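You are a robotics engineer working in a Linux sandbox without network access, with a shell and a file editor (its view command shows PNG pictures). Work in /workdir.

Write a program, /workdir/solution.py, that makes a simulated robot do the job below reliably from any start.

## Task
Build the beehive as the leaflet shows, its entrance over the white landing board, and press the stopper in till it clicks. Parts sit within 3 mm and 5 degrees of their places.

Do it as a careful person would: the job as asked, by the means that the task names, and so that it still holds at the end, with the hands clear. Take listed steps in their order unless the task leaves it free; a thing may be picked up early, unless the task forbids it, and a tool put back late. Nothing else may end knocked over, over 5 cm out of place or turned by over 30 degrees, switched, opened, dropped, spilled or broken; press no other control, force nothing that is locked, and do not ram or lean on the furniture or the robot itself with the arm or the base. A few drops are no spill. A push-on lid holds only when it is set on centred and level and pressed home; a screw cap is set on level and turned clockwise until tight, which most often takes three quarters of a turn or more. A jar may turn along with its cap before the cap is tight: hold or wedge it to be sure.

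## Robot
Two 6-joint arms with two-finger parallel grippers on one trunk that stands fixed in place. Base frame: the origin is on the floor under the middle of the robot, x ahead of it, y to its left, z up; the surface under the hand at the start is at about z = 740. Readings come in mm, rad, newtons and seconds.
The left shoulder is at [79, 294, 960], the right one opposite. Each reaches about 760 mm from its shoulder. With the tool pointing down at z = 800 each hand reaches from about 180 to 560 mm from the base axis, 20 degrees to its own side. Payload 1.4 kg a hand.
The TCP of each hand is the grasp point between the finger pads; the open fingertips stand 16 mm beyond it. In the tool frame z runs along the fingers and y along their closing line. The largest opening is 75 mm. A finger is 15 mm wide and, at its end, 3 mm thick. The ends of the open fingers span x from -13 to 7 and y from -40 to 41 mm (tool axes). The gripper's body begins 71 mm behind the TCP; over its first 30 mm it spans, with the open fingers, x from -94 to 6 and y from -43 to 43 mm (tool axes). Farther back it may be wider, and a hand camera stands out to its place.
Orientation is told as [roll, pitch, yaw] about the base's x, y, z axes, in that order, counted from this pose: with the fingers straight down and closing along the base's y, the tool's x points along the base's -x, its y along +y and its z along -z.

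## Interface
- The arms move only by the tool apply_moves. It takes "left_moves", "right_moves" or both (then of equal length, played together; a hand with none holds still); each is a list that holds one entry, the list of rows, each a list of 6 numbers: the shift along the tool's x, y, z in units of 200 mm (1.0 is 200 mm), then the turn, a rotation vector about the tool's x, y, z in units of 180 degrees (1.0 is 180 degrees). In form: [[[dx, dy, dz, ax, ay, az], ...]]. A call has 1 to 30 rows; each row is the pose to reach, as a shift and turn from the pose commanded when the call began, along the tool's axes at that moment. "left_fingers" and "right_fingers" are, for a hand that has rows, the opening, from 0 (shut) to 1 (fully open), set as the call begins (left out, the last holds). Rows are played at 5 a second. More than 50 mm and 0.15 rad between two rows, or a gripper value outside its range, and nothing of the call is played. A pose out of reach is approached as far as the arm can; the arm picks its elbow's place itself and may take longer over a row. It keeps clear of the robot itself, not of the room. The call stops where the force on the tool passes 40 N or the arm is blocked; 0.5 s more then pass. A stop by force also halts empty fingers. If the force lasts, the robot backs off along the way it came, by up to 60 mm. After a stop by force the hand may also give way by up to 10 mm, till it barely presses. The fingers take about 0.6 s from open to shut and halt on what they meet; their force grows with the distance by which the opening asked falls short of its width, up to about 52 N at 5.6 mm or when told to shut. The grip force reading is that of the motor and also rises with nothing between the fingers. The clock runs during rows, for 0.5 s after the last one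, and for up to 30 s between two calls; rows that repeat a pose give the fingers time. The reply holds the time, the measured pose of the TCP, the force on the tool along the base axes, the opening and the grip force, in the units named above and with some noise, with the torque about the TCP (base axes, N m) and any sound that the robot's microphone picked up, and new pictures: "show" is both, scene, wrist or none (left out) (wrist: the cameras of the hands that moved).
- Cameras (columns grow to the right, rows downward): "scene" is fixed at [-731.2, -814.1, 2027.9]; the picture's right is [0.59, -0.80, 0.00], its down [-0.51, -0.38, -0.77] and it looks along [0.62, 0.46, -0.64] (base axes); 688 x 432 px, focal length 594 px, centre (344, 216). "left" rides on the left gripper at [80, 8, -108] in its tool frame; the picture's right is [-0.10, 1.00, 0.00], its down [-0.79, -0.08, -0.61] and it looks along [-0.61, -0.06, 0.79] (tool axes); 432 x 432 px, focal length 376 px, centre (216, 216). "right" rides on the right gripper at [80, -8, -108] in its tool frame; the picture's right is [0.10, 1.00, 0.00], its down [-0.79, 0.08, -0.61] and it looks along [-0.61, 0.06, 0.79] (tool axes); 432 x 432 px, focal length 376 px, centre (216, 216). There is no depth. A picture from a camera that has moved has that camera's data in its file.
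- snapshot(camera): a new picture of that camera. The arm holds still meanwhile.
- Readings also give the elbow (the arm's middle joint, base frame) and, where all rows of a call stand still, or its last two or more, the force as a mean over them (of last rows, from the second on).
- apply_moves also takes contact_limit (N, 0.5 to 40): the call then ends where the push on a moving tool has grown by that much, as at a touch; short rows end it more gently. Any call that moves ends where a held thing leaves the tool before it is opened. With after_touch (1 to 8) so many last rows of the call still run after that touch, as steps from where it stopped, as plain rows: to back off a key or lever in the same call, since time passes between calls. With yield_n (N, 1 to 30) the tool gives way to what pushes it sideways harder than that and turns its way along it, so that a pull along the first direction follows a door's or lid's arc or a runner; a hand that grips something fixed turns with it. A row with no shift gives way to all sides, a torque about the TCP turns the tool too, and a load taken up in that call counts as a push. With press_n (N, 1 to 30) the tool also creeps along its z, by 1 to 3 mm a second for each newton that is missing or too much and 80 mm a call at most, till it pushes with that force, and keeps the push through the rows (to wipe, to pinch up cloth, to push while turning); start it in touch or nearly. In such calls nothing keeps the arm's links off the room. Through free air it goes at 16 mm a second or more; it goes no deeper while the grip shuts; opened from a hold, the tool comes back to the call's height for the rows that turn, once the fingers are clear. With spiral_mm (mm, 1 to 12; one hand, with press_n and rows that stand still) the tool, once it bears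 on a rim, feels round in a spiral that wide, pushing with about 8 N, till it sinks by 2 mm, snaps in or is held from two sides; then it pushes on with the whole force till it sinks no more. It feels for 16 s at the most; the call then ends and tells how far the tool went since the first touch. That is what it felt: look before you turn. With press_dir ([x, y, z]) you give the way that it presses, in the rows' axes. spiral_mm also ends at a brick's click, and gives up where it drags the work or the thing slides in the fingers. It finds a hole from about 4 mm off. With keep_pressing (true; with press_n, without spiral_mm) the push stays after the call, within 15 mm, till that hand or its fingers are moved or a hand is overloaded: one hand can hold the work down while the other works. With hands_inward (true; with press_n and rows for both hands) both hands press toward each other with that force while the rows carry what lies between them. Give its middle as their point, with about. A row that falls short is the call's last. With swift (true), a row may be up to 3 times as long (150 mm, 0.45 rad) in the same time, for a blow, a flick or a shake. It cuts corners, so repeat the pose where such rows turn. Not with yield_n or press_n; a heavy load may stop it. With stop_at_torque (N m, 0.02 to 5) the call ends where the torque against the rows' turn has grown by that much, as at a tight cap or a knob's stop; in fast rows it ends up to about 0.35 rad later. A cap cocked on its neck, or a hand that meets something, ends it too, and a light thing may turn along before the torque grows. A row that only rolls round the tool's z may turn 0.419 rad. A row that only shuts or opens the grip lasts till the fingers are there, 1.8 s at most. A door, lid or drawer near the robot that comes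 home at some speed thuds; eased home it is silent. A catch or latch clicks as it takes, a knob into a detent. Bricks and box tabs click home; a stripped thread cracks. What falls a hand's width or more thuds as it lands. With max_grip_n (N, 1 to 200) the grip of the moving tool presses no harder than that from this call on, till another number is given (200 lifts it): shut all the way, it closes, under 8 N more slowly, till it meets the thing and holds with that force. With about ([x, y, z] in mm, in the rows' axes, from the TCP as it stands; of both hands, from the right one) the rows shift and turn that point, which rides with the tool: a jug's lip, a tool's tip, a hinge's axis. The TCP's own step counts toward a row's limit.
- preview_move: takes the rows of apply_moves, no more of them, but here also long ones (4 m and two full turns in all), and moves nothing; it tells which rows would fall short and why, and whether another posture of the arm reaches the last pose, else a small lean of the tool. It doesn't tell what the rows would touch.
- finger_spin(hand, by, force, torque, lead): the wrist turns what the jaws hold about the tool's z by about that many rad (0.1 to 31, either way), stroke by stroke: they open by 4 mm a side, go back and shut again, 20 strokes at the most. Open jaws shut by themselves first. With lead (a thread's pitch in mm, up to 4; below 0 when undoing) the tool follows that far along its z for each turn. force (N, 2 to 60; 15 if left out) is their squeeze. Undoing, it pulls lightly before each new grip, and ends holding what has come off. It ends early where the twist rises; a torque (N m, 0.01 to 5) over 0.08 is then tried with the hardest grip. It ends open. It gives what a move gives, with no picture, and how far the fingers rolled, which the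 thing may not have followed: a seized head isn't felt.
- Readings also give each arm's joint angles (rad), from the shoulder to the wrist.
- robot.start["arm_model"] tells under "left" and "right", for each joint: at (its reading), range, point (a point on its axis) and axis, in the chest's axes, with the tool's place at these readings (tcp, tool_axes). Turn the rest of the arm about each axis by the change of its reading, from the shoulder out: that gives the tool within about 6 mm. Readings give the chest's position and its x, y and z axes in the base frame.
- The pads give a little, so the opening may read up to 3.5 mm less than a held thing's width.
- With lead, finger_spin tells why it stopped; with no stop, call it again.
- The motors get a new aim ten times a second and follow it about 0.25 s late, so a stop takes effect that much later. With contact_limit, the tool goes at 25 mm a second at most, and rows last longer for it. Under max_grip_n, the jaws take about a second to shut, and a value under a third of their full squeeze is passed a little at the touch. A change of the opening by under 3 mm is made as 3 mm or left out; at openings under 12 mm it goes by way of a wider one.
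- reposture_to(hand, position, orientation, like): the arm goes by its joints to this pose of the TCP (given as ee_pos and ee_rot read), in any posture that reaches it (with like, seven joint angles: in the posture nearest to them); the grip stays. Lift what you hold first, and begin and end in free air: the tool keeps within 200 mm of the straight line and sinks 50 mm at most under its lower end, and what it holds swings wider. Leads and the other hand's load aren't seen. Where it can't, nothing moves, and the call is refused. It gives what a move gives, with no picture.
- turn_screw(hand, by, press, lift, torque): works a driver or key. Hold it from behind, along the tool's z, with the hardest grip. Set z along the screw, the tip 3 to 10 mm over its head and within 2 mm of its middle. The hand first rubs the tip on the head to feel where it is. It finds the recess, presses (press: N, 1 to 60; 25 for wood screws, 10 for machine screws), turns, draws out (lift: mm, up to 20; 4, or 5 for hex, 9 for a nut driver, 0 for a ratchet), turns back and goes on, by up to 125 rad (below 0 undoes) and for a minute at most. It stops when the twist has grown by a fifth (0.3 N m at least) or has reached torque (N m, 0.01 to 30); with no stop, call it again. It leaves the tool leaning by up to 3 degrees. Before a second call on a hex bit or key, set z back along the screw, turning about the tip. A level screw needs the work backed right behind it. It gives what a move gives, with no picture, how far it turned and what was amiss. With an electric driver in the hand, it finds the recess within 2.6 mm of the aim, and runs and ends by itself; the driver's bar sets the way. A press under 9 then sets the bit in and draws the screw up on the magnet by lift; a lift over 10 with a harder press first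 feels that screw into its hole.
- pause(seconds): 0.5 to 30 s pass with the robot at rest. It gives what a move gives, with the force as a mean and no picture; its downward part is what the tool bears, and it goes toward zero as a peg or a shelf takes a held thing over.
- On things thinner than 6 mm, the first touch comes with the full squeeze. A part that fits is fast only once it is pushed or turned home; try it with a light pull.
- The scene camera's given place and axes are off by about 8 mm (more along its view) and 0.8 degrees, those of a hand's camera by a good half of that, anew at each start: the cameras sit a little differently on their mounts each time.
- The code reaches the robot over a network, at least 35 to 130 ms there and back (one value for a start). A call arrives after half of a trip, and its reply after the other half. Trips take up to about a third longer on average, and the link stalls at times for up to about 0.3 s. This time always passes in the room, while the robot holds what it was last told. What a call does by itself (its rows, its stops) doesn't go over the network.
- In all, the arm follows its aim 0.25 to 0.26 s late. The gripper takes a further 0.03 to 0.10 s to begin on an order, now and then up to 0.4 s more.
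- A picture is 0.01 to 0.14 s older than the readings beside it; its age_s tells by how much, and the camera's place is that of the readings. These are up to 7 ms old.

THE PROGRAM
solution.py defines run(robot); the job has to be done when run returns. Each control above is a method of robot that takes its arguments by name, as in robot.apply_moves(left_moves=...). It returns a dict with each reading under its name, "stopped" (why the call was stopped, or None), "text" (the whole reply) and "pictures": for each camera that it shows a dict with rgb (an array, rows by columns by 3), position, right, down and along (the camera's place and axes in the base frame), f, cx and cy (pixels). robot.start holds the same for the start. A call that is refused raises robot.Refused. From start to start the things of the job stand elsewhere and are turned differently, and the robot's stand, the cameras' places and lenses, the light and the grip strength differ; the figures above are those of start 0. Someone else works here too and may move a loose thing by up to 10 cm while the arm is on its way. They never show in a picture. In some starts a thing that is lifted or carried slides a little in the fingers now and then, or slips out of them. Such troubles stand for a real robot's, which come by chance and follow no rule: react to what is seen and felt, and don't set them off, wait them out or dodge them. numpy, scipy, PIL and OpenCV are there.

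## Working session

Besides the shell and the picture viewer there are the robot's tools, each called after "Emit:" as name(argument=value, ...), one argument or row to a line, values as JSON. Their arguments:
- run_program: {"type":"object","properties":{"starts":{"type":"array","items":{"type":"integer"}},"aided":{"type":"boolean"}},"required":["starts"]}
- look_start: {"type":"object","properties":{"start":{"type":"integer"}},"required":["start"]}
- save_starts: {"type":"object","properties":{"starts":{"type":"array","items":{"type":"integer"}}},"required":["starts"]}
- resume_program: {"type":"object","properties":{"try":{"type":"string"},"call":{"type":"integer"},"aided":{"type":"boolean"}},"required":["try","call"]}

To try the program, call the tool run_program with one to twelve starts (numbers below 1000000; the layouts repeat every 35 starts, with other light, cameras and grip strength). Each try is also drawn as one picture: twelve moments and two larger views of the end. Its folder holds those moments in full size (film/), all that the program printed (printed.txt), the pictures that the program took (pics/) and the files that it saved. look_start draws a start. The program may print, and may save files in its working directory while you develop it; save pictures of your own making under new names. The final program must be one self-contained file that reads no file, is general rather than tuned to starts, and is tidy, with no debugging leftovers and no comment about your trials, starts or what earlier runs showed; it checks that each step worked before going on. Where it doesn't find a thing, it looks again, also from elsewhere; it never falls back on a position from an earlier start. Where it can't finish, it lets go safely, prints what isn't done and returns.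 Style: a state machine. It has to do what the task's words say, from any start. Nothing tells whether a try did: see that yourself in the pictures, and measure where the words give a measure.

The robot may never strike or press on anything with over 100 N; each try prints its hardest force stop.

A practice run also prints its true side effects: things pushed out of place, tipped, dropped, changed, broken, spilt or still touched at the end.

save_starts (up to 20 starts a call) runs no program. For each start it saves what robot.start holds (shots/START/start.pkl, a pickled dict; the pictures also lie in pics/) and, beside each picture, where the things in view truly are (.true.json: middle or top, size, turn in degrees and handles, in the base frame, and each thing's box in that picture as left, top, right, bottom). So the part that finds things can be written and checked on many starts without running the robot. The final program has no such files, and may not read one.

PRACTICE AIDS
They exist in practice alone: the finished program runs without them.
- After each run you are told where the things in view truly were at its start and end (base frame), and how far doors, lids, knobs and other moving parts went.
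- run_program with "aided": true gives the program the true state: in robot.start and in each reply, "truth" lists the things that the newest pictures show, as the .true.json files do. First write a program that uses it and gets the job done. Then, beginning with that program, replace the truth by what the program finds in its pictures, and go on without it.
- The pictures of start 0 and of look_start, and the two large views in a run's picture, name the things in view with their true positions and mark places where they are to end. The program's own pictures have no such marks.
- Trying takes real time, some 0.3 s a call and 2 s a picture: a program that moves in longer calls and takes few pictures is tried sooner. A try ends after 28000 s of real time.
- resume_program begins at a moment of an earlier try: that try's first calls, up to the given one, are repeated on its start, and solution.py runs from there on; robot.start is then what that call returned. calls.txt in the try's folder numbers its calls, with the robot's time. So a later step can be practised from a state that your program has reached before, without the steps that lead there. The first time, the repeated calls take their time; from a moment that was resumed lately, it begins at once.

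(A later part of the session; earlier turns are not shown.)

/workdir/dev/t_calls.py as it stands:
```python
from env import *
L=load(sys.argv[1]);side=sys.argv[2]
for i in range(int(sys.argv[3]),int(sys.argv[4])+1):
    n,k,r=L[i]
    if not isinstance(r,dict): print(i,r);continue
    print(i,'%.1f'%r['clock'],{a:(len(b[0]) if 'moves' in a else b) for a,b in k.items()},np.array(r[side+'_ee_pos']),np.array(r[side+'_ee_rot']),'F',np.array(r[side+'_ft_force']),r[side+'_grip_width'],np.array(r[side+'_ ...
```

```bash
cd /workdir; cat dev/src/g_planner.py
```

```text
# ---------------------------------------------------------------- planning

TILTS = rad(np.array([-24, -16, -8, 0, 7, 14, 18, 22, 28, 35, 42, 48, 54]))
HOVER = 55.0
OPEN_GAP, RELEASE_GAP = 18.0, 9.0
TRAVEL_ROOM = 28.0
LEG_COST = 3.0
PULLS = (100, 70, 40)
# How high the hive stands by the time that its last parts are due.
LATE_HEIGHTS = {CUP: 168, ROOF: 168, STOPPER: 200}
# Paths to try: how far each rises, how far it draws in on the way, and how it swerves in polar terms.
DETOURS = (list(itertools.product((-400, 0, 25, 50, 80, 120, 160, 210, 260), (0, 70, 140, -70), [np.zeros(6)]))
           + list(itertools.product((50, 160), [0], np.kron([[1], [-1]], np.diag([0.15, 50, 50, 0.4, 0.4, 0.7])))))
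LOOKOUTS = np.array(sorted([(reach * np.cos(angle), reach * np.sin(angle), rise) for reach in (50, 100, 150, 200, 250)
                            for angle in rad(np.arange(0, 360, 30)) for rise in (15, -45, -100)], key=norm))
STAGING_SPOTS = np.array([(x, y, TABLE) for x in range(230, 610, 25) for y in range(-400, 620, 25)], float)


@dataclass
class Grips:
    """Ways to hold a part: the tool's poses in its frame, its widths there, and what speaks against each."""
    poses: np.ndarray
    widths: np.ndarray
    penalties: np.ndarray


def grips_at(holds):
    """The grips at some holds, with the fingers in every tilt."""
    grips = []
    for (place, bearing, width, penalty), tilt in itertools.product(holds, TILTS):
        ahead = PAD[Z] * np.sin(tilt) - PAD[X] * np.cos(tilt)
        drop = 16 * np.cos(tilt) + max(7 * np.sin(tilt), -5 * np.sin(tilt))
        grips.append((shift(place) @ turn(Z, bearing) @ tool_pose([-ahead, 0, drop], 0, tilt), width,
                      penalty + (tilt / rad(28)) ** 2))
    return Grips(*map(np.array, zip(*grips)))


def grips_round(kind):
    """The grips from all round the middle of a part that has toppled."""
    poses = [shift(kind.core) @ tool_pose(np.zeros(3), np.pi / 2, tilt) @ shift([0, 0, -11])
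             for tilt in rad(np.arange(0, 360, 6))]
    return Grips(np.array(poses), np.full(len(poses), kind.holds[0][2]), np.zeros(len(poses)))


def upward(tool):
    """The way in which open fingers come free of what they stand round."""
    return unit(np.cross(np.cross(tool[..., :3, Y], AXES[Z]), tool[..., :3, Y]))


@dataclass
class Leg:
    """One carry of a part: to its seat, or else to a free place on the table."""
    arm: Arm
    grip: np.ndarray        # the tool's pose in the part's frame
    width: float            # the part's width between the fingers
    base: Thing             # the part that takes it, or WORLD
    place: np.ndarray       # its pose in that frame
    choice: tuple           # the numbers of the arm and of the grip

    def goal(self):
        return self.place if self.base is WORLD else self.base.pose @ self.place

    def way(self, kind):
        """The direction in which a part enters its place."""
        return -AXES[Z] if self.base is WORLD else self.goal()[:3, :3] @ kind.entry


class Planner:
    """Chooses arms, grips, viewpoints and paths that keep clear of everything known."""

    def __init__(self, scene):
        self.scene = scene

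    def obstacles(self, but=None):
        return [(TRUNK, np.eye(4))] + [(thing.shape, thing.pose) for thing in self.scene.things
                                       if thing is not but and thing.pose[Z, 3] > 0]

    def clearance(self, arm, joints, opening, obstacles, load=None):
        """The free room round an arm, its hand and its load in each of many postures."""
        frames = chain(arm.parent.pose, joints)
        hand = hand_points(min(opening, FULL_OPENING))
        # The robot keeps clear of itself by its own readings.
        as_read = carry(chain(arm.root, arm.to_motors(joints))[-1], hand[:, :3])
        own = TRUNK.distance(as_read.reshape(-1, 3)).reshape(as_read.shape[:2]).min(1) - 9
        if load is not None:
            hand = np.vstack([hand, np.pad(carry(load.local, load.shape.points[::2]), ((0, 0), (0, 1)))])
        centres, radii = arm_spheres(frames)
        points = np.concatenate([centres[:, 3:], carry(frames[-1], hand[:, :3])], 1)
        radii = np.r_[radii[3:], hand[:, 3]]
        room = np.minimum(points[..., Z] - TABLE, 100 + radii)
        for shape, pose in obstacles:
            corners = carry(pose, cuboid(*shape.bounds()))
            near = np.all((points > corners.min(0) - 80) & (points < corners.max(0) + 80), axis=-1)
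            if near.any():
                room[near] = np.minimum(room[near], shape.distance(carry(inv(pose), points[near])))
        return np.minimum((room - radii).min(1), own)

    def strain(self, arm, tools, opening, obstacles):
        """The cost of tool poses for an arm. The first axis runs along each one's way out."""
        joints = arm.solve(tools)
        margin = arm.margin(joints).min(0)
        fits = margin > 0.06
        room = np.full(margin.shape, -np.inf)
        if fits.any():
            room[fits] = self.clearance(arm, joints[:, fits].reshape(-1, 6), opening,
                                        obstacles).reshape(len(tools), -1).min(0)
        eyes = (tools[0] @ arm.camera.local)[:, :3, 3]
        blind = TRUNK.distance(0.65 * eyes + 0.35 * tools[0, :, :3, 3]) < 12
        cost = (2 * np.maximum(1 - margin / 0.3, 0) ** 2 + 0.05 * joints[0, :, 5] ** 2 + 0.3 * joints[0, :, 4] ** 2
                + 1.5 * blind + np.where(room > 0, np.maximum(3.5 - room, 0) / 4, 6 - room))
        return np.where(room > -2.5, cost, np.inf)

    def site(self, thing, pose, spins, grips, gap, way_in=None, foreseen=()):
        """For each arm and grip, the cost of having a part at a pose, and the best of its spins there."""
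        tools = pose @ spins[:, None] @ grips.poses
        ways = [height * upward(tools) for height in (0, HOVER / 2, HOVER)]
        ways += [] if way_in is None else [ways[0] + way_in, ways[0] + way_in + (0, 0, 30)]
        ways, slant = shift(np.array(ways)) @ tools, abs(tools[..., Z, Y])
        usable = (tools[..., Z, Z] < -0.55) & (slant < slant.min() + 0.3)
        obstacles = self.obstacles(thing) + [(thing.shape, pose), *foreseen]
        costs = np.full((2,) + usable.shape, np.inf)
        for (hand, arm), width in itertools.product(enumerate(self.scene.arms), set(grips.widths)):
            these = usable & (grips.widths == width)
            if these.any():
                costs[hand][these] = self.strain(arm, ways[:, these], width + gap, obstacles)
        costs += grips.penalties / 2 + 10 * slant ** 2
        return costs.min(1), spins[costs.argmin(1)]

    def staging_poses(self, thing, stances, count):
        """Poses on the table, well apart from one another, where a part could be put down."""
        room = np.min([shape.distance(carry(inv(pose), STAGING_SPOTS + (0, 0, 12)))
                       for shape, pose in self.obstacles(thing)], axis=0) - thing.shape.radius()
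        room -= 30 * (norm(STAGING_SPOTS - self.scene.floor.pose[:3, 3], axis=1) < 150 + thing.shape.radius())
        room = np.minimum(room, 18 + 2 * (self.scene.inland(STAGING_SPOTS) - 0.7 * thing.shape.radius()))
        merit = np.where(room > 18, np.minimum(room, 60) - abs(STAGING_SPOTS[:, Y]) / 4, -np.inf)
        merit[np.argmin(norm(STAGING_SPOTS - thing.pose[:3, 3], axis=1) - 3 * np.minimum(room, 20))] += 200
        merit[room.argmax()] = max(merit[room.argmax()], -200)
        spots = []
        while len(spots) < count and np.isfinite(merit.max()):
            spots.append(STAGING_SPOTS[merit.argmax()])
            merit[norm(STAGING_SPOTS - spots[-1], axis=1) < 60] = -np.inf
        yaws = np.arange(0, 2 * np.pi / max(thing.kind.turns, 1), rad(30))
        return [shift(spot) @ turn(Z, yaw) @ thing.kind.stance(stance) for spot in spots for stance in stances
                for yaw in (yaws if thing.kind.turns or stance else yaws[:1])]

    def first_leg(self, thing, base, seat, tried):
        """The first carry on the cheapest way of a part to its seat, or None if there is no way."""
        kind, goal, toppled = thing.kind, base.pose @ seat, thing.toppled()
        grips, spins = grips_round(kind) if toppled else grips_at(kind.holds), thing.spins()
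        way_in = -(kind.depth + 8) * goal[:3, :3] @ kind.entry
        sites = [self.site(thing, thing.pose, spins, grips, OPEN_GAP),
                 self.site(thing, goal, spins, grips, RELEASE_GAP, way_in)]
        for hand, grip in tried:
            apart = np.arange(len(grips.poses)) - grip
            sites[0][0][hand] += 0.5 + 1.2 * np.exp(-(apart / 3) ** 2)
            sites[0][0][hand, (apart == 0) & (tried.count((hand, grip)) > 3)] = np.inf
        if np.isinf(sites[0][0]).all():
            return None
        places, rest = [thing.pose, seat], [np.inf, np.inf if toppled else 0.0]
        if (sites[0][0] + sites[1][0]).min() + rest[1] > LEG_COST + 0.5:
            for place in self.staging_poses(thing, kind.rests + kind.leans if toppled else (0,), 4 if toppled else 11):
                turned = lean(place) > 0.01 and not kind.turns
                sites.append(self.site(thing, place, spins[::12] if turned else spins, grips, OPEN_GAP))
                places.append(place)
                rest.append(LEG_COST + 10 * lean(place) if toppled and lean(place) < 0.5 else np.inf)
        sites[1][0][:] *= 1.5
        costs, rest = np.array([cost for cost, _ in sites]), np.array(rest)
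        legs = np.array([(cost + costs).min((1, 2)) for cost in costs]) + LEG_COST
        for _ in range(2):
            rest = np.minimum(rest, (legs + rest).min(1))
        stop = 1 + int((legs[0] + rest)[1:].argmin())
        DEBUG and print('  plan cost %.1f' % (legs[0, stop] + rest[stop]), end=' ')
        if not np.isfinite(legs[0, stop] + rest[stop]):
            return None
        return self.leg(grips, sites[0], sites[stop], base if stop == 1 else WORLD, places[stop])

    def leg(self, grips, start, end, base, place):
        """The carry from one site to another with the arm and grip that suit both best."""
        hand, grip = np.unravel_index((start[0] + end[0]).argmin(), start[0].shape)
        here, there = start[1][hand, grip], end[1][hand, grip]
        return Leg(self.scene.arms[hand], here @ grips.poses[grip], grips.widths[grip], base,
                   place @ there @ inv(here), (hand, grip))

    def clearing(self, thing):
        """A carry that takes a part from where the grown hive would shut it in, or None if there is no need."""
        grips, spins = grips_at(thing.kind.holds), thing.spins()
        hive = [(Shape().box((-72, -72, 0), (72, 72, LATE_HEIGHTS[thing.kind])), self.scene.floor.pose)]
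        now, later = (self.site(thing, thing.pose, spins, grips, OPEN_GAP, foreseen=more) for more in ((), hive))
        if later[0].min() <= now[0].min() + LEG_COST:
            return None
        choices = [(self.site(thing, place, spins, grips, OPEN_GAP, foreseen=hive), place)
                   for place in self.staging_poses(thing, (0,), 11)]
        site, place = min(choices, key=lambda choice: (now[0] + choice[0][0]).min() + choice[0][0].min())
        return self.leg(grips, now, site, WORLD, place) if np.isfinite(now[0] + site[0]).any() else None

    def allows(self, leg):
        """Whether the held part can reach the leg's goal as it now lies in the fingers."""
        arm, part = leg.arm, leg.arm.load
        backs = np.outer([0, -part.kind.depth - 4], leg.way(part.kind))
        joints = arm.solve(shift(backs) @ leg.goal() @ inv(part.local))
        room = self.clearance(arm, joints, arm.opening, self.obstacles(part))
        DEBUG and print('  allows margin %.2f room %.1f' % (arm.margin(joints).min(), room.min()))
        return arm.margin(joints).min() > 0.025 and room.min() > -5

    @staticmethod
    def rise_to_see(arm, tool):
        """How far a loaded hand has to rise from a pose for its camera to see the load past the trunk."""
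        for rise in range(0, 40, 4):
            pose = lift(rise) @ tool
            points = carry(pose @ arm.load.local, arm.load.shape.points)
            if TRUNK.hides((pose @ arm.camera.local)[:3, 3], points, -2).mean() < 0.15:
                break
        return rise

    def parking(self, leg, tried):
        """A leg that puts the held part down wherever it can as it now lies in the fingers."""
        part, hand = leg.arm.load, self.scene.arms.index(leg.arm)
        grips = Grips(inv(part.local)[None], np.array([leg.width]), np.zeros(1))
        choices = []
        for place in self.staging_poses(part, part.kind.rests, 12):
            costs, spins = self.site(part, place, part.spins(), grips, OPEN_GAP)
            cost = (min(costs[hand, 0], 50) + norm(place[:2, 3] - part.pose[:2, 3]) / 300 + 3 * lean(place)
                    + sum(norm(place[:3, 3] - other) < 30 for other in tried))
            choices.append((cost, place @ spins[hand, 0]))
        return Leg(leg.arm, grips.poses[0], leg.width, WORLD, min(choices, key=lambda choice: choice[0])[1], leg.choice)

    def pusher(self, spot, way, force):
        """An arm and the pose in which its shut fingertips touch a spot, fit to push it one way."""
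        tools = np.array([tool_pose(spot, bearing, tilt) @ shift(-SHUT_TIP)
                          for tilt in TILTS for bearing in rad(np.arange(0, 360, 15))])
        reach = ((carry(tools, cuboid((-5, -2, 16), (7, 2, 16))) - spot) @ way).max(1)
        tools = shift(-reach[:, None] * way) @ tools
        ways = shift(np.array([-4 * way, -15 * way, -15 * way + (0, 0, 30)]))
        choices = []
        for arm in self.scene.arms:
            for tool, cost in zip(tools, self.strain(arm, ways[:, None] @ tools, 0, self.obstacles())):
                give = arm.give(arm.solve(tool), force * way)
                choices.append((cost + 6 * norm(give) + 3 * lean(tool @ DOWN) ** 2, arm, tool))
        cost, arm, tool = min(choices, key=lambda choice: choice[0])
        return (arm, tool) if np.isfinite(cost) else (None, None)

    def puller(self, thing):
        """An arm and the first and last pose of a pull, with its shut fingertips behind a part's first wall."""
        points, obstacles = carry(thing.pose, thing.shape.points), self.obstacles(thing)
        middle = np.r_[points[:, :2].mean(0), carry(thing.pose, np.vstack(thing.shape.hulls))[:, Z].max() - 2]
        arm = min(self.scene.arms, key=lambda arm: norm(arm.root[:3, 3] - middle))
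        bearing = np.arctan2(*(middle - arm.root[:3, 3])[1::-1])
        outward = turn(Z, bearing)[:3, X]
        ray = middle + np.outer(np.arange(-110, 110), outward)
        inside = thing.shape.distance(carry(inv(thing.pose), ray)) < 0
        walls, choices = ray[:-1][inside[:-1] & ~inside[1:]], [(np.inf, None)]
        tilts, rolls = (grid.ravel() for grid in np.meshgrid(rad(np.arange(0, 76, 2)), rad([0, -45, 45, -85, 85])))
        # The steeper the fingers stand, the deeper they can reach down behind the wall.
        dips = np.outer(np.cos(tilts) ** 4, 7 * outward - 9 * AXES[Z])
        for wall, beyond, length, aside in itertools.product(walls[:1], (4, 0, -4, -8, -12), PULLS, rad([0, -25, 25])):
            pull = -length * turn(Z, bearing + aside)[:3, X]
            swept = np.vstack([points + pull / 2, points + 1.15 * pull])
            if min(shape.distance(carry(inv(pose), swept)).min() for shape, pose in obstacles) > 10:
                ways = np.array([tool_pose(wall + beyond * outward + dips + share * (pull - (0, 0, 3)), bearing,
                                           tilts * (1 - share * length / 250)) @ turn(Z, rolls) @ shift(-SHUT_TIP)
                                 for share in (0, 0.5, 1)])
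                costs = self.strain(arm, np.vstack([ways, lift(30) @ ways]), 0, obstacles) + 4 * ways[0, :, Z, Z]
                choices.append((costs.min() + abs(aside) - length / 15 - beyond / 3, ways[::2, costs.argmin()]))
        cost, tools = min(choices, key=lambda choice: choice[0])
        DEBUG and tools is not None and print('  puller cost %.1f tilt %.0f' % (cost, np.degrees(lean(tools[0] @ DOWN))), arm.solve(tools[0]) * 57.3, (tools @ shift(SHUT_TIP))[:, :3, 3] - middle)
        return (arm, tools) if np.isfinite(cost) else (None, None)

    def pincher(self, thing):
        """An arm, its opening, and its poses before, at and after pinching a part out from the base plate."""
        points, obstacles = carry(thing.pose, thing.shape.points), self.obstacles(thing)
        middle, opening = (points.min(0) + points.max(0)) / 2, min(np.ptp(points[:, Y]) + OPEN_GAP, FULL_OPENING)
        pulls = [length * turn(Z, aside)[:3, X] for length in (70, 45) for aside in rad([0, -30, 30])]
        rooms = [min(shape.distance(carry(inv(pose), np.vstack([points + pull / 2, points + pull]))).min()
                     for shape, pose in obstacles[1:]) for pull in pulls]
        pull = pulls[np.minimum(rooms, 15).argmax()]
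        shallowest = max(points[points[:, Z] > middle[Z], X].max() - middle[X] - 6, 0)
        trials = np.array(list(itertools.product(np.arange(-9, shallowest, 3), (5, 8, 11), rad([-8, -16, -22, -28]))))
        tips = np.c_[middle[X] + trials[:, 0], np.full(len(trials), middle[Y]), TABLE + trials[:, 1]]
        tools = tool_pose(tips, 0, trials[:, 2]) @ shift(-SHUT_TIP)
        ways = np.array([tools, tools @ shift([0, 0, -20]), tools @ shift([0, 0, -45])])
        costs = np.array([self.strain(arm, ways, opening, self.obstacles()) for arm in self.scene.arms])
        costs += 0.06 * (trials[:, 0] + 9) ** 2 + trials[:, 1] / 5 + trials[:, 2] ** 2
        hand, best = np.unravel_index(costs.argmin(), costs.shape)
        DEBUG and print('  pincher', hand, 'cost %.1f' % costs.min(), trials[best] * (1, 1, 57.3), pull, opening)
        tools = np.array([ways[-1, best], tools[best], shift(pull + (0, 0, 2)) @ tools[best]])
        return self.scene.arms[hand] if np.isfinite(costs.min()) else None, opening, tools

    def path(self, arm, goal, opening):
        """Joint angles from where an arm stands to a goal (up, across and down), and whether that way is free."""
        ends = to_polar(np.array([arm.joints, goal]))
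        obstacles, best = self.obstacles(arm.load), (-np.inf, None, False)
        for rise, pull, swerve in DETOURS:
            if best[2] and swerve.any():
                break
            high = ends.copy()
            high[:, 2] = np.maximum(ends[:, 2], min(ends[:, 2].max() + rise, 330))
            reach = np.sqrt(np.maximum(512 ** 2 - high[:, 2] ** 2, 0))
            high[:, 1] = np.where(high[:, 2] > ends[:, 2], np.minimum(ends[:, 1], reach), ends[:, 1])
            corners = np.array([ends[0], high[0], high.mean(0) - (0, pull, 0, 0, 0, 0), high[1], ends[1]])
            corners[1:-1] += swerve
            lengths = norm(np.diff(corners, axis=0) * (450, 1, 1, 250, 250, 120), axis=1) + 1e-6
            along = np.linspace(0, lengths.sum(), int(lengths.sum() / 14) + 3)
            polar = np.array([np.interp(along, np.r_[0, np.cumsum(lengths)], column) for column in corners.T]).T
            joints = arm.within_limits(from_polar(polar))
            room = self.clearance(arm, joints, opening, obstacles, arm.load)
            needed = np.minimum(np.minimum(room[0] + np.maximum(0.4 * along - 10, -1),
                                           room[-1] + np.maximum(0.4 * along[::-1] - 10, -1)), TRAVEL_ROOM)
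            merit = np.minimum(room - needed, 0).min() - 0.002 * lengths.sum()
            if merit > best[0]:
                best = (merit, joints, np.all(room > np.minimum(needed, 0) - 2))
                DEBUG and setattr(self, 'room', room.min())
            if np.all(room >= needed):
                break
        DEBUG and best[0] < -5 and self.room < 10 and print('  tight path %.1f room %.1f' % (best[0], self.room), best[2])
        return best[1:]

    def viewpoint(self, target, distance, merit=None, tried=()):
        """An arm and its joint angles that bring a place into the free upper part of its picture."""
        choices = []
        for arm in self.scene.arms:
            ahead = carry(arm.camera.local, distance * unit(np.array([[0, -0.2, 1]])))[0]
            tools = np.array([tool_pose(target, bearing, tilt) @ shift(-ahead) for tilt in rad([-20, -5, 10, 25, 40])
                              for bearing in rad(np.arange(0, 360, 15))])
            joints = arm.solve(tools)
            tools, joints = tools[arm.margin(joints) > 0.08], joints[arm.margin(joints) > 0.08]
            rooms = self.clearance(arm, joints, FULL_OPENING, self.obstacles()) if len(joints) else []
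            for tool, posture, room in zip(tools, joints, rooms):
                eye = (tool @ arm.camera.local)[:3, 3]
                hidden = sum(shape.hides(carry(inv(pose), eye[None])[0], carry(inv(pose), target[None]), -5)[0]
                             for shape, pose in self.obstacles() if shape.distance(carry(inv(pose), target[None])) > 8)
                cost = (0.3 * norm(posture - arm.joints) + lean(tool @ DOWN) + max(25 - room, 0) / 5 + 3 * hidden
                        + sum(2 * np.exp(-norm(eye - other) / 60) for other in tried) - (merit(eye) if merit else 0))
                if room > 8:
                    choices.append((cost, arm, posture))
        return min(choices, key=lambda choice: choice[0])[1:] if choices else (None, None)

    def lookout(self, view, tool):
        """The pose nearest to a given one from which a loaded hand's camera sees enough of the hive."""
        arm, load = view.arm, view.arm.load
        tools = shift(LOOKOUTS) @ tool
        joints = arm.solve(tools)
        free = (arm.margin(joints) > 0.08) & (self.clearance(arm, joints, arm.opening, self.obstacles(load), load) > 14)
        for pose in [tool, *tools[free]]:
            back = inv(pose @ arm.camera.local)
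            placed = [(thing.shape, back @ thing.pose) for thing in self.scene.large if thing.seated]
            others = [(load.shape, back @ pose @ load.local), (TRUNK, back)]
            for k, (shape, seen) in enumerate(placed):
                points = view.outline(shape, seen, others + placed[:k] + placed[k + 1:])[0]
                if len(points) > 30 and (len(points) / len(view.outline(shape, seen)[0])
                                         > 0.04 + least_share(carry(seen, points)[:, Z].mean(), True)):
                    return pose
        return tool
```

```bash
cd /workdir; grep -n -B12 -A10 "NOTE" runs/050_start53/out.txt | cut -c1-220; cd dev; python3 t_calls.py 050_start53 left 278 290
```

```text
279-  home [-0.2 -0.3  1.  -0.4 -0.3 -0. ] | true [0. 0. 1.] yaw -22 tilt 1
280-RELEASE #269 t=670 
281-CHECK #272 t=675 
282-  check ['S'] [-0.2  0.1  2.  -0.8 -0.4 -0. ] | true [0. 0. 1.] yaw -22 tilt 0
283-PRESS #272 t=675 
284-  pusher left tilt 18
285-  press 14 [ 7.6  0.2  3.7 -0.1  1.8 -0.1] [-3.5, 1.5, 10.7]
286-  press 20 [ 8.1 -0.1  4.5 -0.   1.8 -0. ] [-4.4, 1.5, 14.1]
287-  press 25 [ 8.4 -0.4  4.9  0.1  2.1  0.1] [-1.4, 0.4, 21.8]
288-  press 30 [11.8 -0.6 10.2  0.1  2.9  0.1] [-3.0, 0.4, 24.1]
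289-  press 35 [12.6 -0.  10.6  0.1  3.1 -0.1] [-4.7, 2.0, 27.7]
290-  press 39 [13.1 -0.3 11.   0.2  3.2 -0. ] [-5.2, 0.9, 31.5]
291:   NOTE call 284 stopped in row 7 (left hand): the arm was blocked (hand on something outside); 
292-  press 43 [3.2 0.  1.8 0.  0.6 0.1] [-1.1, 1.1, 1.8]
293-CHECK #287 t=704 
294-  check ['S'] [ 0.   0.1  2.3 -0.7 -0.7 -0. ] | true [0. 0. 1.] yaw -22 tilt 0
295-PRESS #287 t=704 
296-  pusher left tilt 18
297-  press 14 [ 5.5  1.8  4.2 -0.4  1.1  0.1] [0.1, -0.3, 12.5]
298-  press 20 [ 6.8  1.5  4.9 -0.5  1.2  0.1] [-6.0, 1.5, 16.9]
299-  press 25 [ 7.2  2.1  5.3 -0.6  1.5  0.1] [-1.5, 0.6, 21.5]
300-  press 30 [10.7  2.3 10.5 -0.6  2.2  0.2] [-0.4, 0.8, 25.8]
301-  press 35 [10.8  2.1 11.1 -0.5  2.   0.2] [-0.7, -0.4, 30.3]
302:   NOTE call 300 heard: snap
303-  press 39 [11.3  2.6 12.4 -0.7  2.2  0.2] [-2.9, -0.3, 32.4]
304-CHECK #303 t=736 
305-  check ['S'] [-0.   0.3  1.5 -0.7 -1.1 -0. ] | true [0. 0. 0.] yaw -22 tilt 0
306-736 s: the vent stopper is in its place.
307-CHOOSE #303 t=736 
308-FINISH #303 t=736 
309-real 1809 cpu 64 sim 740.3 calls 306 pics 141
278 686.2 {'show': 'none', 'left_moves': 7} [441.2 144.8 951.6] [-0.03 -0.27 -0.51] F [-3.5  1.5 10.7] 0.0 [ 0.37  0.47  0.    1.34  1.07  1.5  -0.13] None
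279 688.2 {'show': 'none', 'left_moves': 7} [440.8 144.7 950.7] [-0.03 -0.27 -0.51] F [-4.4  1.5 14.1] 0.0 [ 0.37  0.47  0.    1.35  1.06  1.5  -0.13] None
280 690.3 {'show': 'none', 'left_moves': 7} [440.6 144.5 950.2] [-0.03 -0.26 -0.51] F [-1.4  0.4 21.8] 0.0 [ 0.37  0.47  0.    1.34  1.07  1.5  -0.13] None
281 692.3 {'show': 'none', 'left_moves': 7} [439.  145.1 944.2] [-0.03 -0.25 -0.51] F [-3.   0.4 24.1] 0.0 [ 0.38  0.48  0.    1.35  1.07  1.51 -0.13] None
282 694.4 {'show': 'none', 'left_moves': 7} [438.7 145.9 943.6] [-0.03 -0.24 -0.51] F [-4.7  2.  27.7] 0.0 [ 0.37  0.48  0.    1.35  1.07  1.5  -0.13] None
283 696.4 {'show': 'none', 'left_moves': 7} [438.2 145.9 943. ] [-0.04 -0.24 -0.51] F [-5.2  0.9 31.5] 0.0 [ 0.37  0.48  0.    1.35  1.07  1.5  -0.13] None
284 698.7 {'show': 'none', 'left_moves': 7} [444.3 142.9 954.7] [-0.03 -0.29 -0.51] F [-1.1  1.1  1.8] 0.0 [ 0.37  0.46  0.    1.34  1.06  1.5  -0.13] stopped in row 7 (left hand): the arm was blocked (hand on something outside); the commanded pose is now the measured one
285 701.0 {'show': 'none', 'left_moves': 8} [444.4 143.1 954.3] [-0.03 -0.29 -0.51] F [-3.1  1.5  0.9] 0.0 [ 0.37  0.47  0.    1.34  1.06  1.5  -0.13] None
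286 702.2 {'show': 'none', 'left_moves': 3} [442.3 142.9 964.4] [-0.03 -0.27 -0.51] F [-6.5  3.2 -2.8] 0.0 [ 0.38  0.47  0.    1.29  1.11  1.5  -0.13] None
287 704.0 {'show': 'wrist', 'left_moves': 5} [ 440.9  144.8 1008.5] [-0.04 -0.24 -0.51] F [ 2.1 -0.8  0.4] 0.0 [ 0.37  0.54  0.    1.    1.37  1.5  -0.13] None
288 705.9 {'show': 'wrist', 'left_fingers': 0.0, 'left_moves': 4} [443. 143. 990.] [-0.02 -0.25 -0.25] F [ 7.1 -1.5  3.1] 0.0 [0.38 0.51 0.   1.13 1.25 1.59 0.13] None
289 707.5 {'show': 'none', 'left_moves': 4} [441.7 142.  956.4] [-0.01 -0.25 -0.25] F [ 6.9 -2.   1.5] 0.0 [0.39 0.49 0.   1.29 1.11 1.59 0.13] None
290 709.9 {'show': 'wrist', 'left_moves': 9} [441.9 142.6 956.8] [-0.02 -0.25 -0.25] F [ 3.9 -1.3  1.7] 0.0 [0.38 0.49 0.   1.29 1.11 1.59 0.13] None
```

```bash
cd /workdir; for f in runs/0[34]*/out.txt runs/050*/out.txt; do n=$(grep -c "^PRESS" $f); l=$(grep -A1 "heard: snap" $f | grep "press" | tail -1 | cut -c1-100); [ -n "$l" ] && echo "$f $n $l"; done | tail -70
```

```text
runs/030_start21/out.txt 1   press 20 [ 4.   0.3  4.3 -0.3  0.8 -0. ] [0.8, -0.2, 17.5]
runs/032_start10/out.txt 2   press 25 [ 6.7 -0.8  7.7 -0.2  1.5  0.2] [1.0, -0.3, 21.5]
runs/032_start16/out.txt 2   press 25 [ 5.2  1.   4.4 -0.1  1.3 -0.1] [0.7, -0.5, 22.4]
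runs/032_start19/out.txt 2   press 20 [ 4.3  0.7  2.9 -0.4  0.9  0.3] [0.4, 0.1, 19.5]
runs/032_start56/out.txt 2   press 25 [ 7.6  2.7  4.6 -0.5  1.7  0. ] [-3.4, 1.0, 21.4]
runs/032_start61/out.txt 1   press 30 [ 7.4 -2.1  9.4  0.4  2.   0.1] [-3.2, 1.1, 23.3]
runs/032_start7/out.txt 2   press 25 [ 5.1  0.7  5.6 -0.1  1.1  0. ] [0.8, -2.3, 22.9]
runs/032_start8/out.txt 1   press 25 [ 1.9  0.   5.1 -0.1  0.5  0.2] [-1.2, 1.7, 20.7]
runs/033_start26/out.txt 1   press 35 [ 8.7 -1.2 12.4  0.3  2.2  0.1] [-4.2, 3.0, 26.0]
runs/035_start46/out.txt 2   press 30 [ 5.8  0.3  8.7 -0.3  1.6  0.1] [-0.4, 0.9, 24.2]
runs/035_start47/out.txt 2   press 20 [ 6.5 -0.7  5.8  0.1  1.4  0.2] [0.7, -1.0, 18.6]
runs/036_start44/out.txt 1   press 25 [ 6.2 -0.5  4.   0.1  1.5  0.1] [-4.1, 1.3, 21.4]
runs/036_start48/out.txt 1   press 25 [ 5.  -0.7  7.   0.2  1.2  0. ] [-2.2, 2.5, 19.3]
runs/036_start49/out.txt 1   press 30 [ 9.8  0.9 10.8 -0.4  2.4  0.2] [-1.9, 0.4, 24.3]
runs/036_start50/out.txt 1   press 20 [ 4.8  1.   2.9 -0.3  1.2 -0.1] [-2.3, 0.6, 17.7]
runs/036_start52/out.txt 1   press 25 [ 3.7  0.7  6.1 -0.1  0.7 -0. ] [-1.1, 0.1, 21.6]
runs/036_start53/out.txt 1   press 35 [ 8.9  2.1 11.4 -0.5  2.2 -0.1] [1.3, -0.6, 30.6]
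runs/036_start55/out.txt 1   press 39 [ 9.1  1.9 11.1 -0.8  2.2  0.3] [-0.4, 1.2, 31.0]
runs/036_start57/out.txt 1   press 39 [ 9.3  0.6 12.4 -0.4  2.7  0.2] [-2.1, 1.4, 30.7]
runs/037_start58/out.txt 2   press 25 [ 4.8  0.1  5.7 -0.1  1.1 -0. ] [0.1, 0.7, 22.8]
runs/037_start62/out.txt 2   press 35 [ 9.1 -1.5 10.3  0.5  2.  -0.1] [-3.0, 1.3, 30.1]
runs/037_start63/out.txt 1   press 25 [ 0.9  0.5  6.  -0.3  0.9 -0. ] [-0.4, -1.2, 20.9]
runs/037_start64/out.txt 1   press 25 [ 6.2 -1.1  6.1 -0.   1.3  0.3] [-3.9, 2.8, 19.5]
runs/037_start65/out.txt 1   press 20 [ 3.4  0.9  4.1 -0.2  0.3 -0.1] [-1.7, 0.0, 16.4]
runs/037_start66/out.txt 2   press 25 [ 5.9 -0.3  7.  -0.1  1.2  0.4] [-0.2, -0.3, 20.2]
runs/041_start17/out.txt 1   press 25 [3.7 0.7 5.8 0.1 0.8 0.1] [-1.8, -0.4, 19.9]
runs/041_start24/out.txt 1   press 25 [ 7.9  0.8  8.  -0.3  1.8  0. ] [3.1, -2.3, 24.0]
runs/041_start33/out.txt 1   press 35 [ 9.1  1.2 10.5 -0.4  2.2  0.3] [-2.9, 0.4, 28.1]
runs/041_start4/out.txt 1   press 25 [ 5.1  0.9  4.4 -0.3  0.9  0.2] [-3.0, 1.5, 22.0]
runs/041_start60/out.txt 1   press 25 [ 3.7  0.7  6.4 -0.2  1.1  0.1] [-2.6, 2.5, 20.5]
runs/041_start7/out.txt 1   press 25 [ 4.9  0.9  4.4 -0.3  1.   0.1] [-1.4, 0.4, 22.3]
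runs/041_start9/out.txt 1   press 25 [ 6.4  1.2  5.3 -0.1  1.7 -0.2] [-0.3, -0.8, 22.9]
runs/042_start16/out.txt 1   press 20 [ 2.8  0.3  3.  -0.2  0.7  0.1] [0.9, -0.7, 17.6]
runs/042_start44/out.txt 1   press 20 [ 4.9 -0.   2.9 -0.2  1.   0. ] [-4.3, 1.5, 16.5]
runs/042_start51/out.txt 1   press 35 [ 8.7  1.   8.  -0.4  2.8  0.2] [0.5, 0.2, 31.9]
runs/042_start68/out.txt 1   press 25 [ 3.6  1.8  5.9 -0.4  1.1  0.1] [-3.8, 2.0, 19.8]
runs/042_start86/out.txt 1   press 25 [ 4.3  0.2  3.9 -0.1  1.2 -0.1] [-1.1, 0.2, 22.0]
runs/043_start45/out.txt 2   press 35 [10.9  1.1 13.6 -0.2  2.4 -0. ] [-2.8, 0.6, 29.3]
runs/043_start66/out.txt 1   press 35 [10.  -0.1 13.2 -0.1  2.7  0.1] [0.0, -0.1, 29.5]
runs/044_start37/out.txt 1   press 35 [ 7.4 -2.7  9.2  0.9  1.8 -0.2] [0.7, -0.5, 29.5]
runs/044_start40/out.txt 1   press 25 [ 5.  -0.6  6.7  0.3  1.2  0.1] [-1.1, -1.0, 21.7]
runs/044_start41/out.txt 1   press 25 [ 5.1 -0.8  7.6  0.3  1.2 -0. ] [-0.2, 0.5, 20.7]
runs/044_start59/out.txt 1   press 25 [ 8.   1.   7.7 -0.2  1.7 -0.1] [2.0, -2.1, 22.6]
runs/044_start69/out.txt 1   press 25 [ 4.6  2.2  4.6 -0.6  1.1  0.2] [-1.1, 0.6, 20.9]
runs/044_start80/out.txt 1   press 25 [ 5.6  0.9  6.9 -0.3  1.6  0.1] [-3.2, 1.5, 20.8]
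runs/044_start94/out.txt 1   press 25 [10.2 -0.7  6.8 -0.1  2.2 -0. ] [-2.2, 1.7, 20.8]
runs/044_start97/out.txt 1   press 25 [ 7.4  2.4  5.2 -0.4  1.8  0. ] [-1.8, 1.1, 21.5]
runs/047_start11/out.txt 1   press 25 [ 4.8  1.   5.1 -0.3  1.   0.1] [-2.5, 1.4, 19.2]
runs/047_start33/out.txt 1   press 20 [ 4.   1.2  4.4 -0.4  0.8 -0.1] [-1.0, 0.4, 18.8]
runs/048_start0/out.txt 1   press 25 [ 5.4  0.9  5.3 -0.5  1.2  0.4] [-3.1, 1.5, 19.6]
runs/048_start42/out.txt 1   press 30 [ 6.6  0.4  9.4 -0.5  1.9  0.2] [-3.9, 1.6, 23.5]
runs/050_start46/out.txt 1   press 25 [ 4.6  1.1  6.  -0.3  1.1  0.1] [-0.3, -0.2, 21.1]
runs/050_start53/out.txt 2   press 39 [11.3  2.6 12.4 -0.7  2.2  0.2] [-2.9, -0.3, 32.4]
runs/050_start68/out.txt 1   press 20 [ 2.8  0.4  4.8 -0.3  0.5  0.2] [-0.1, 0.0, 17.9]
```

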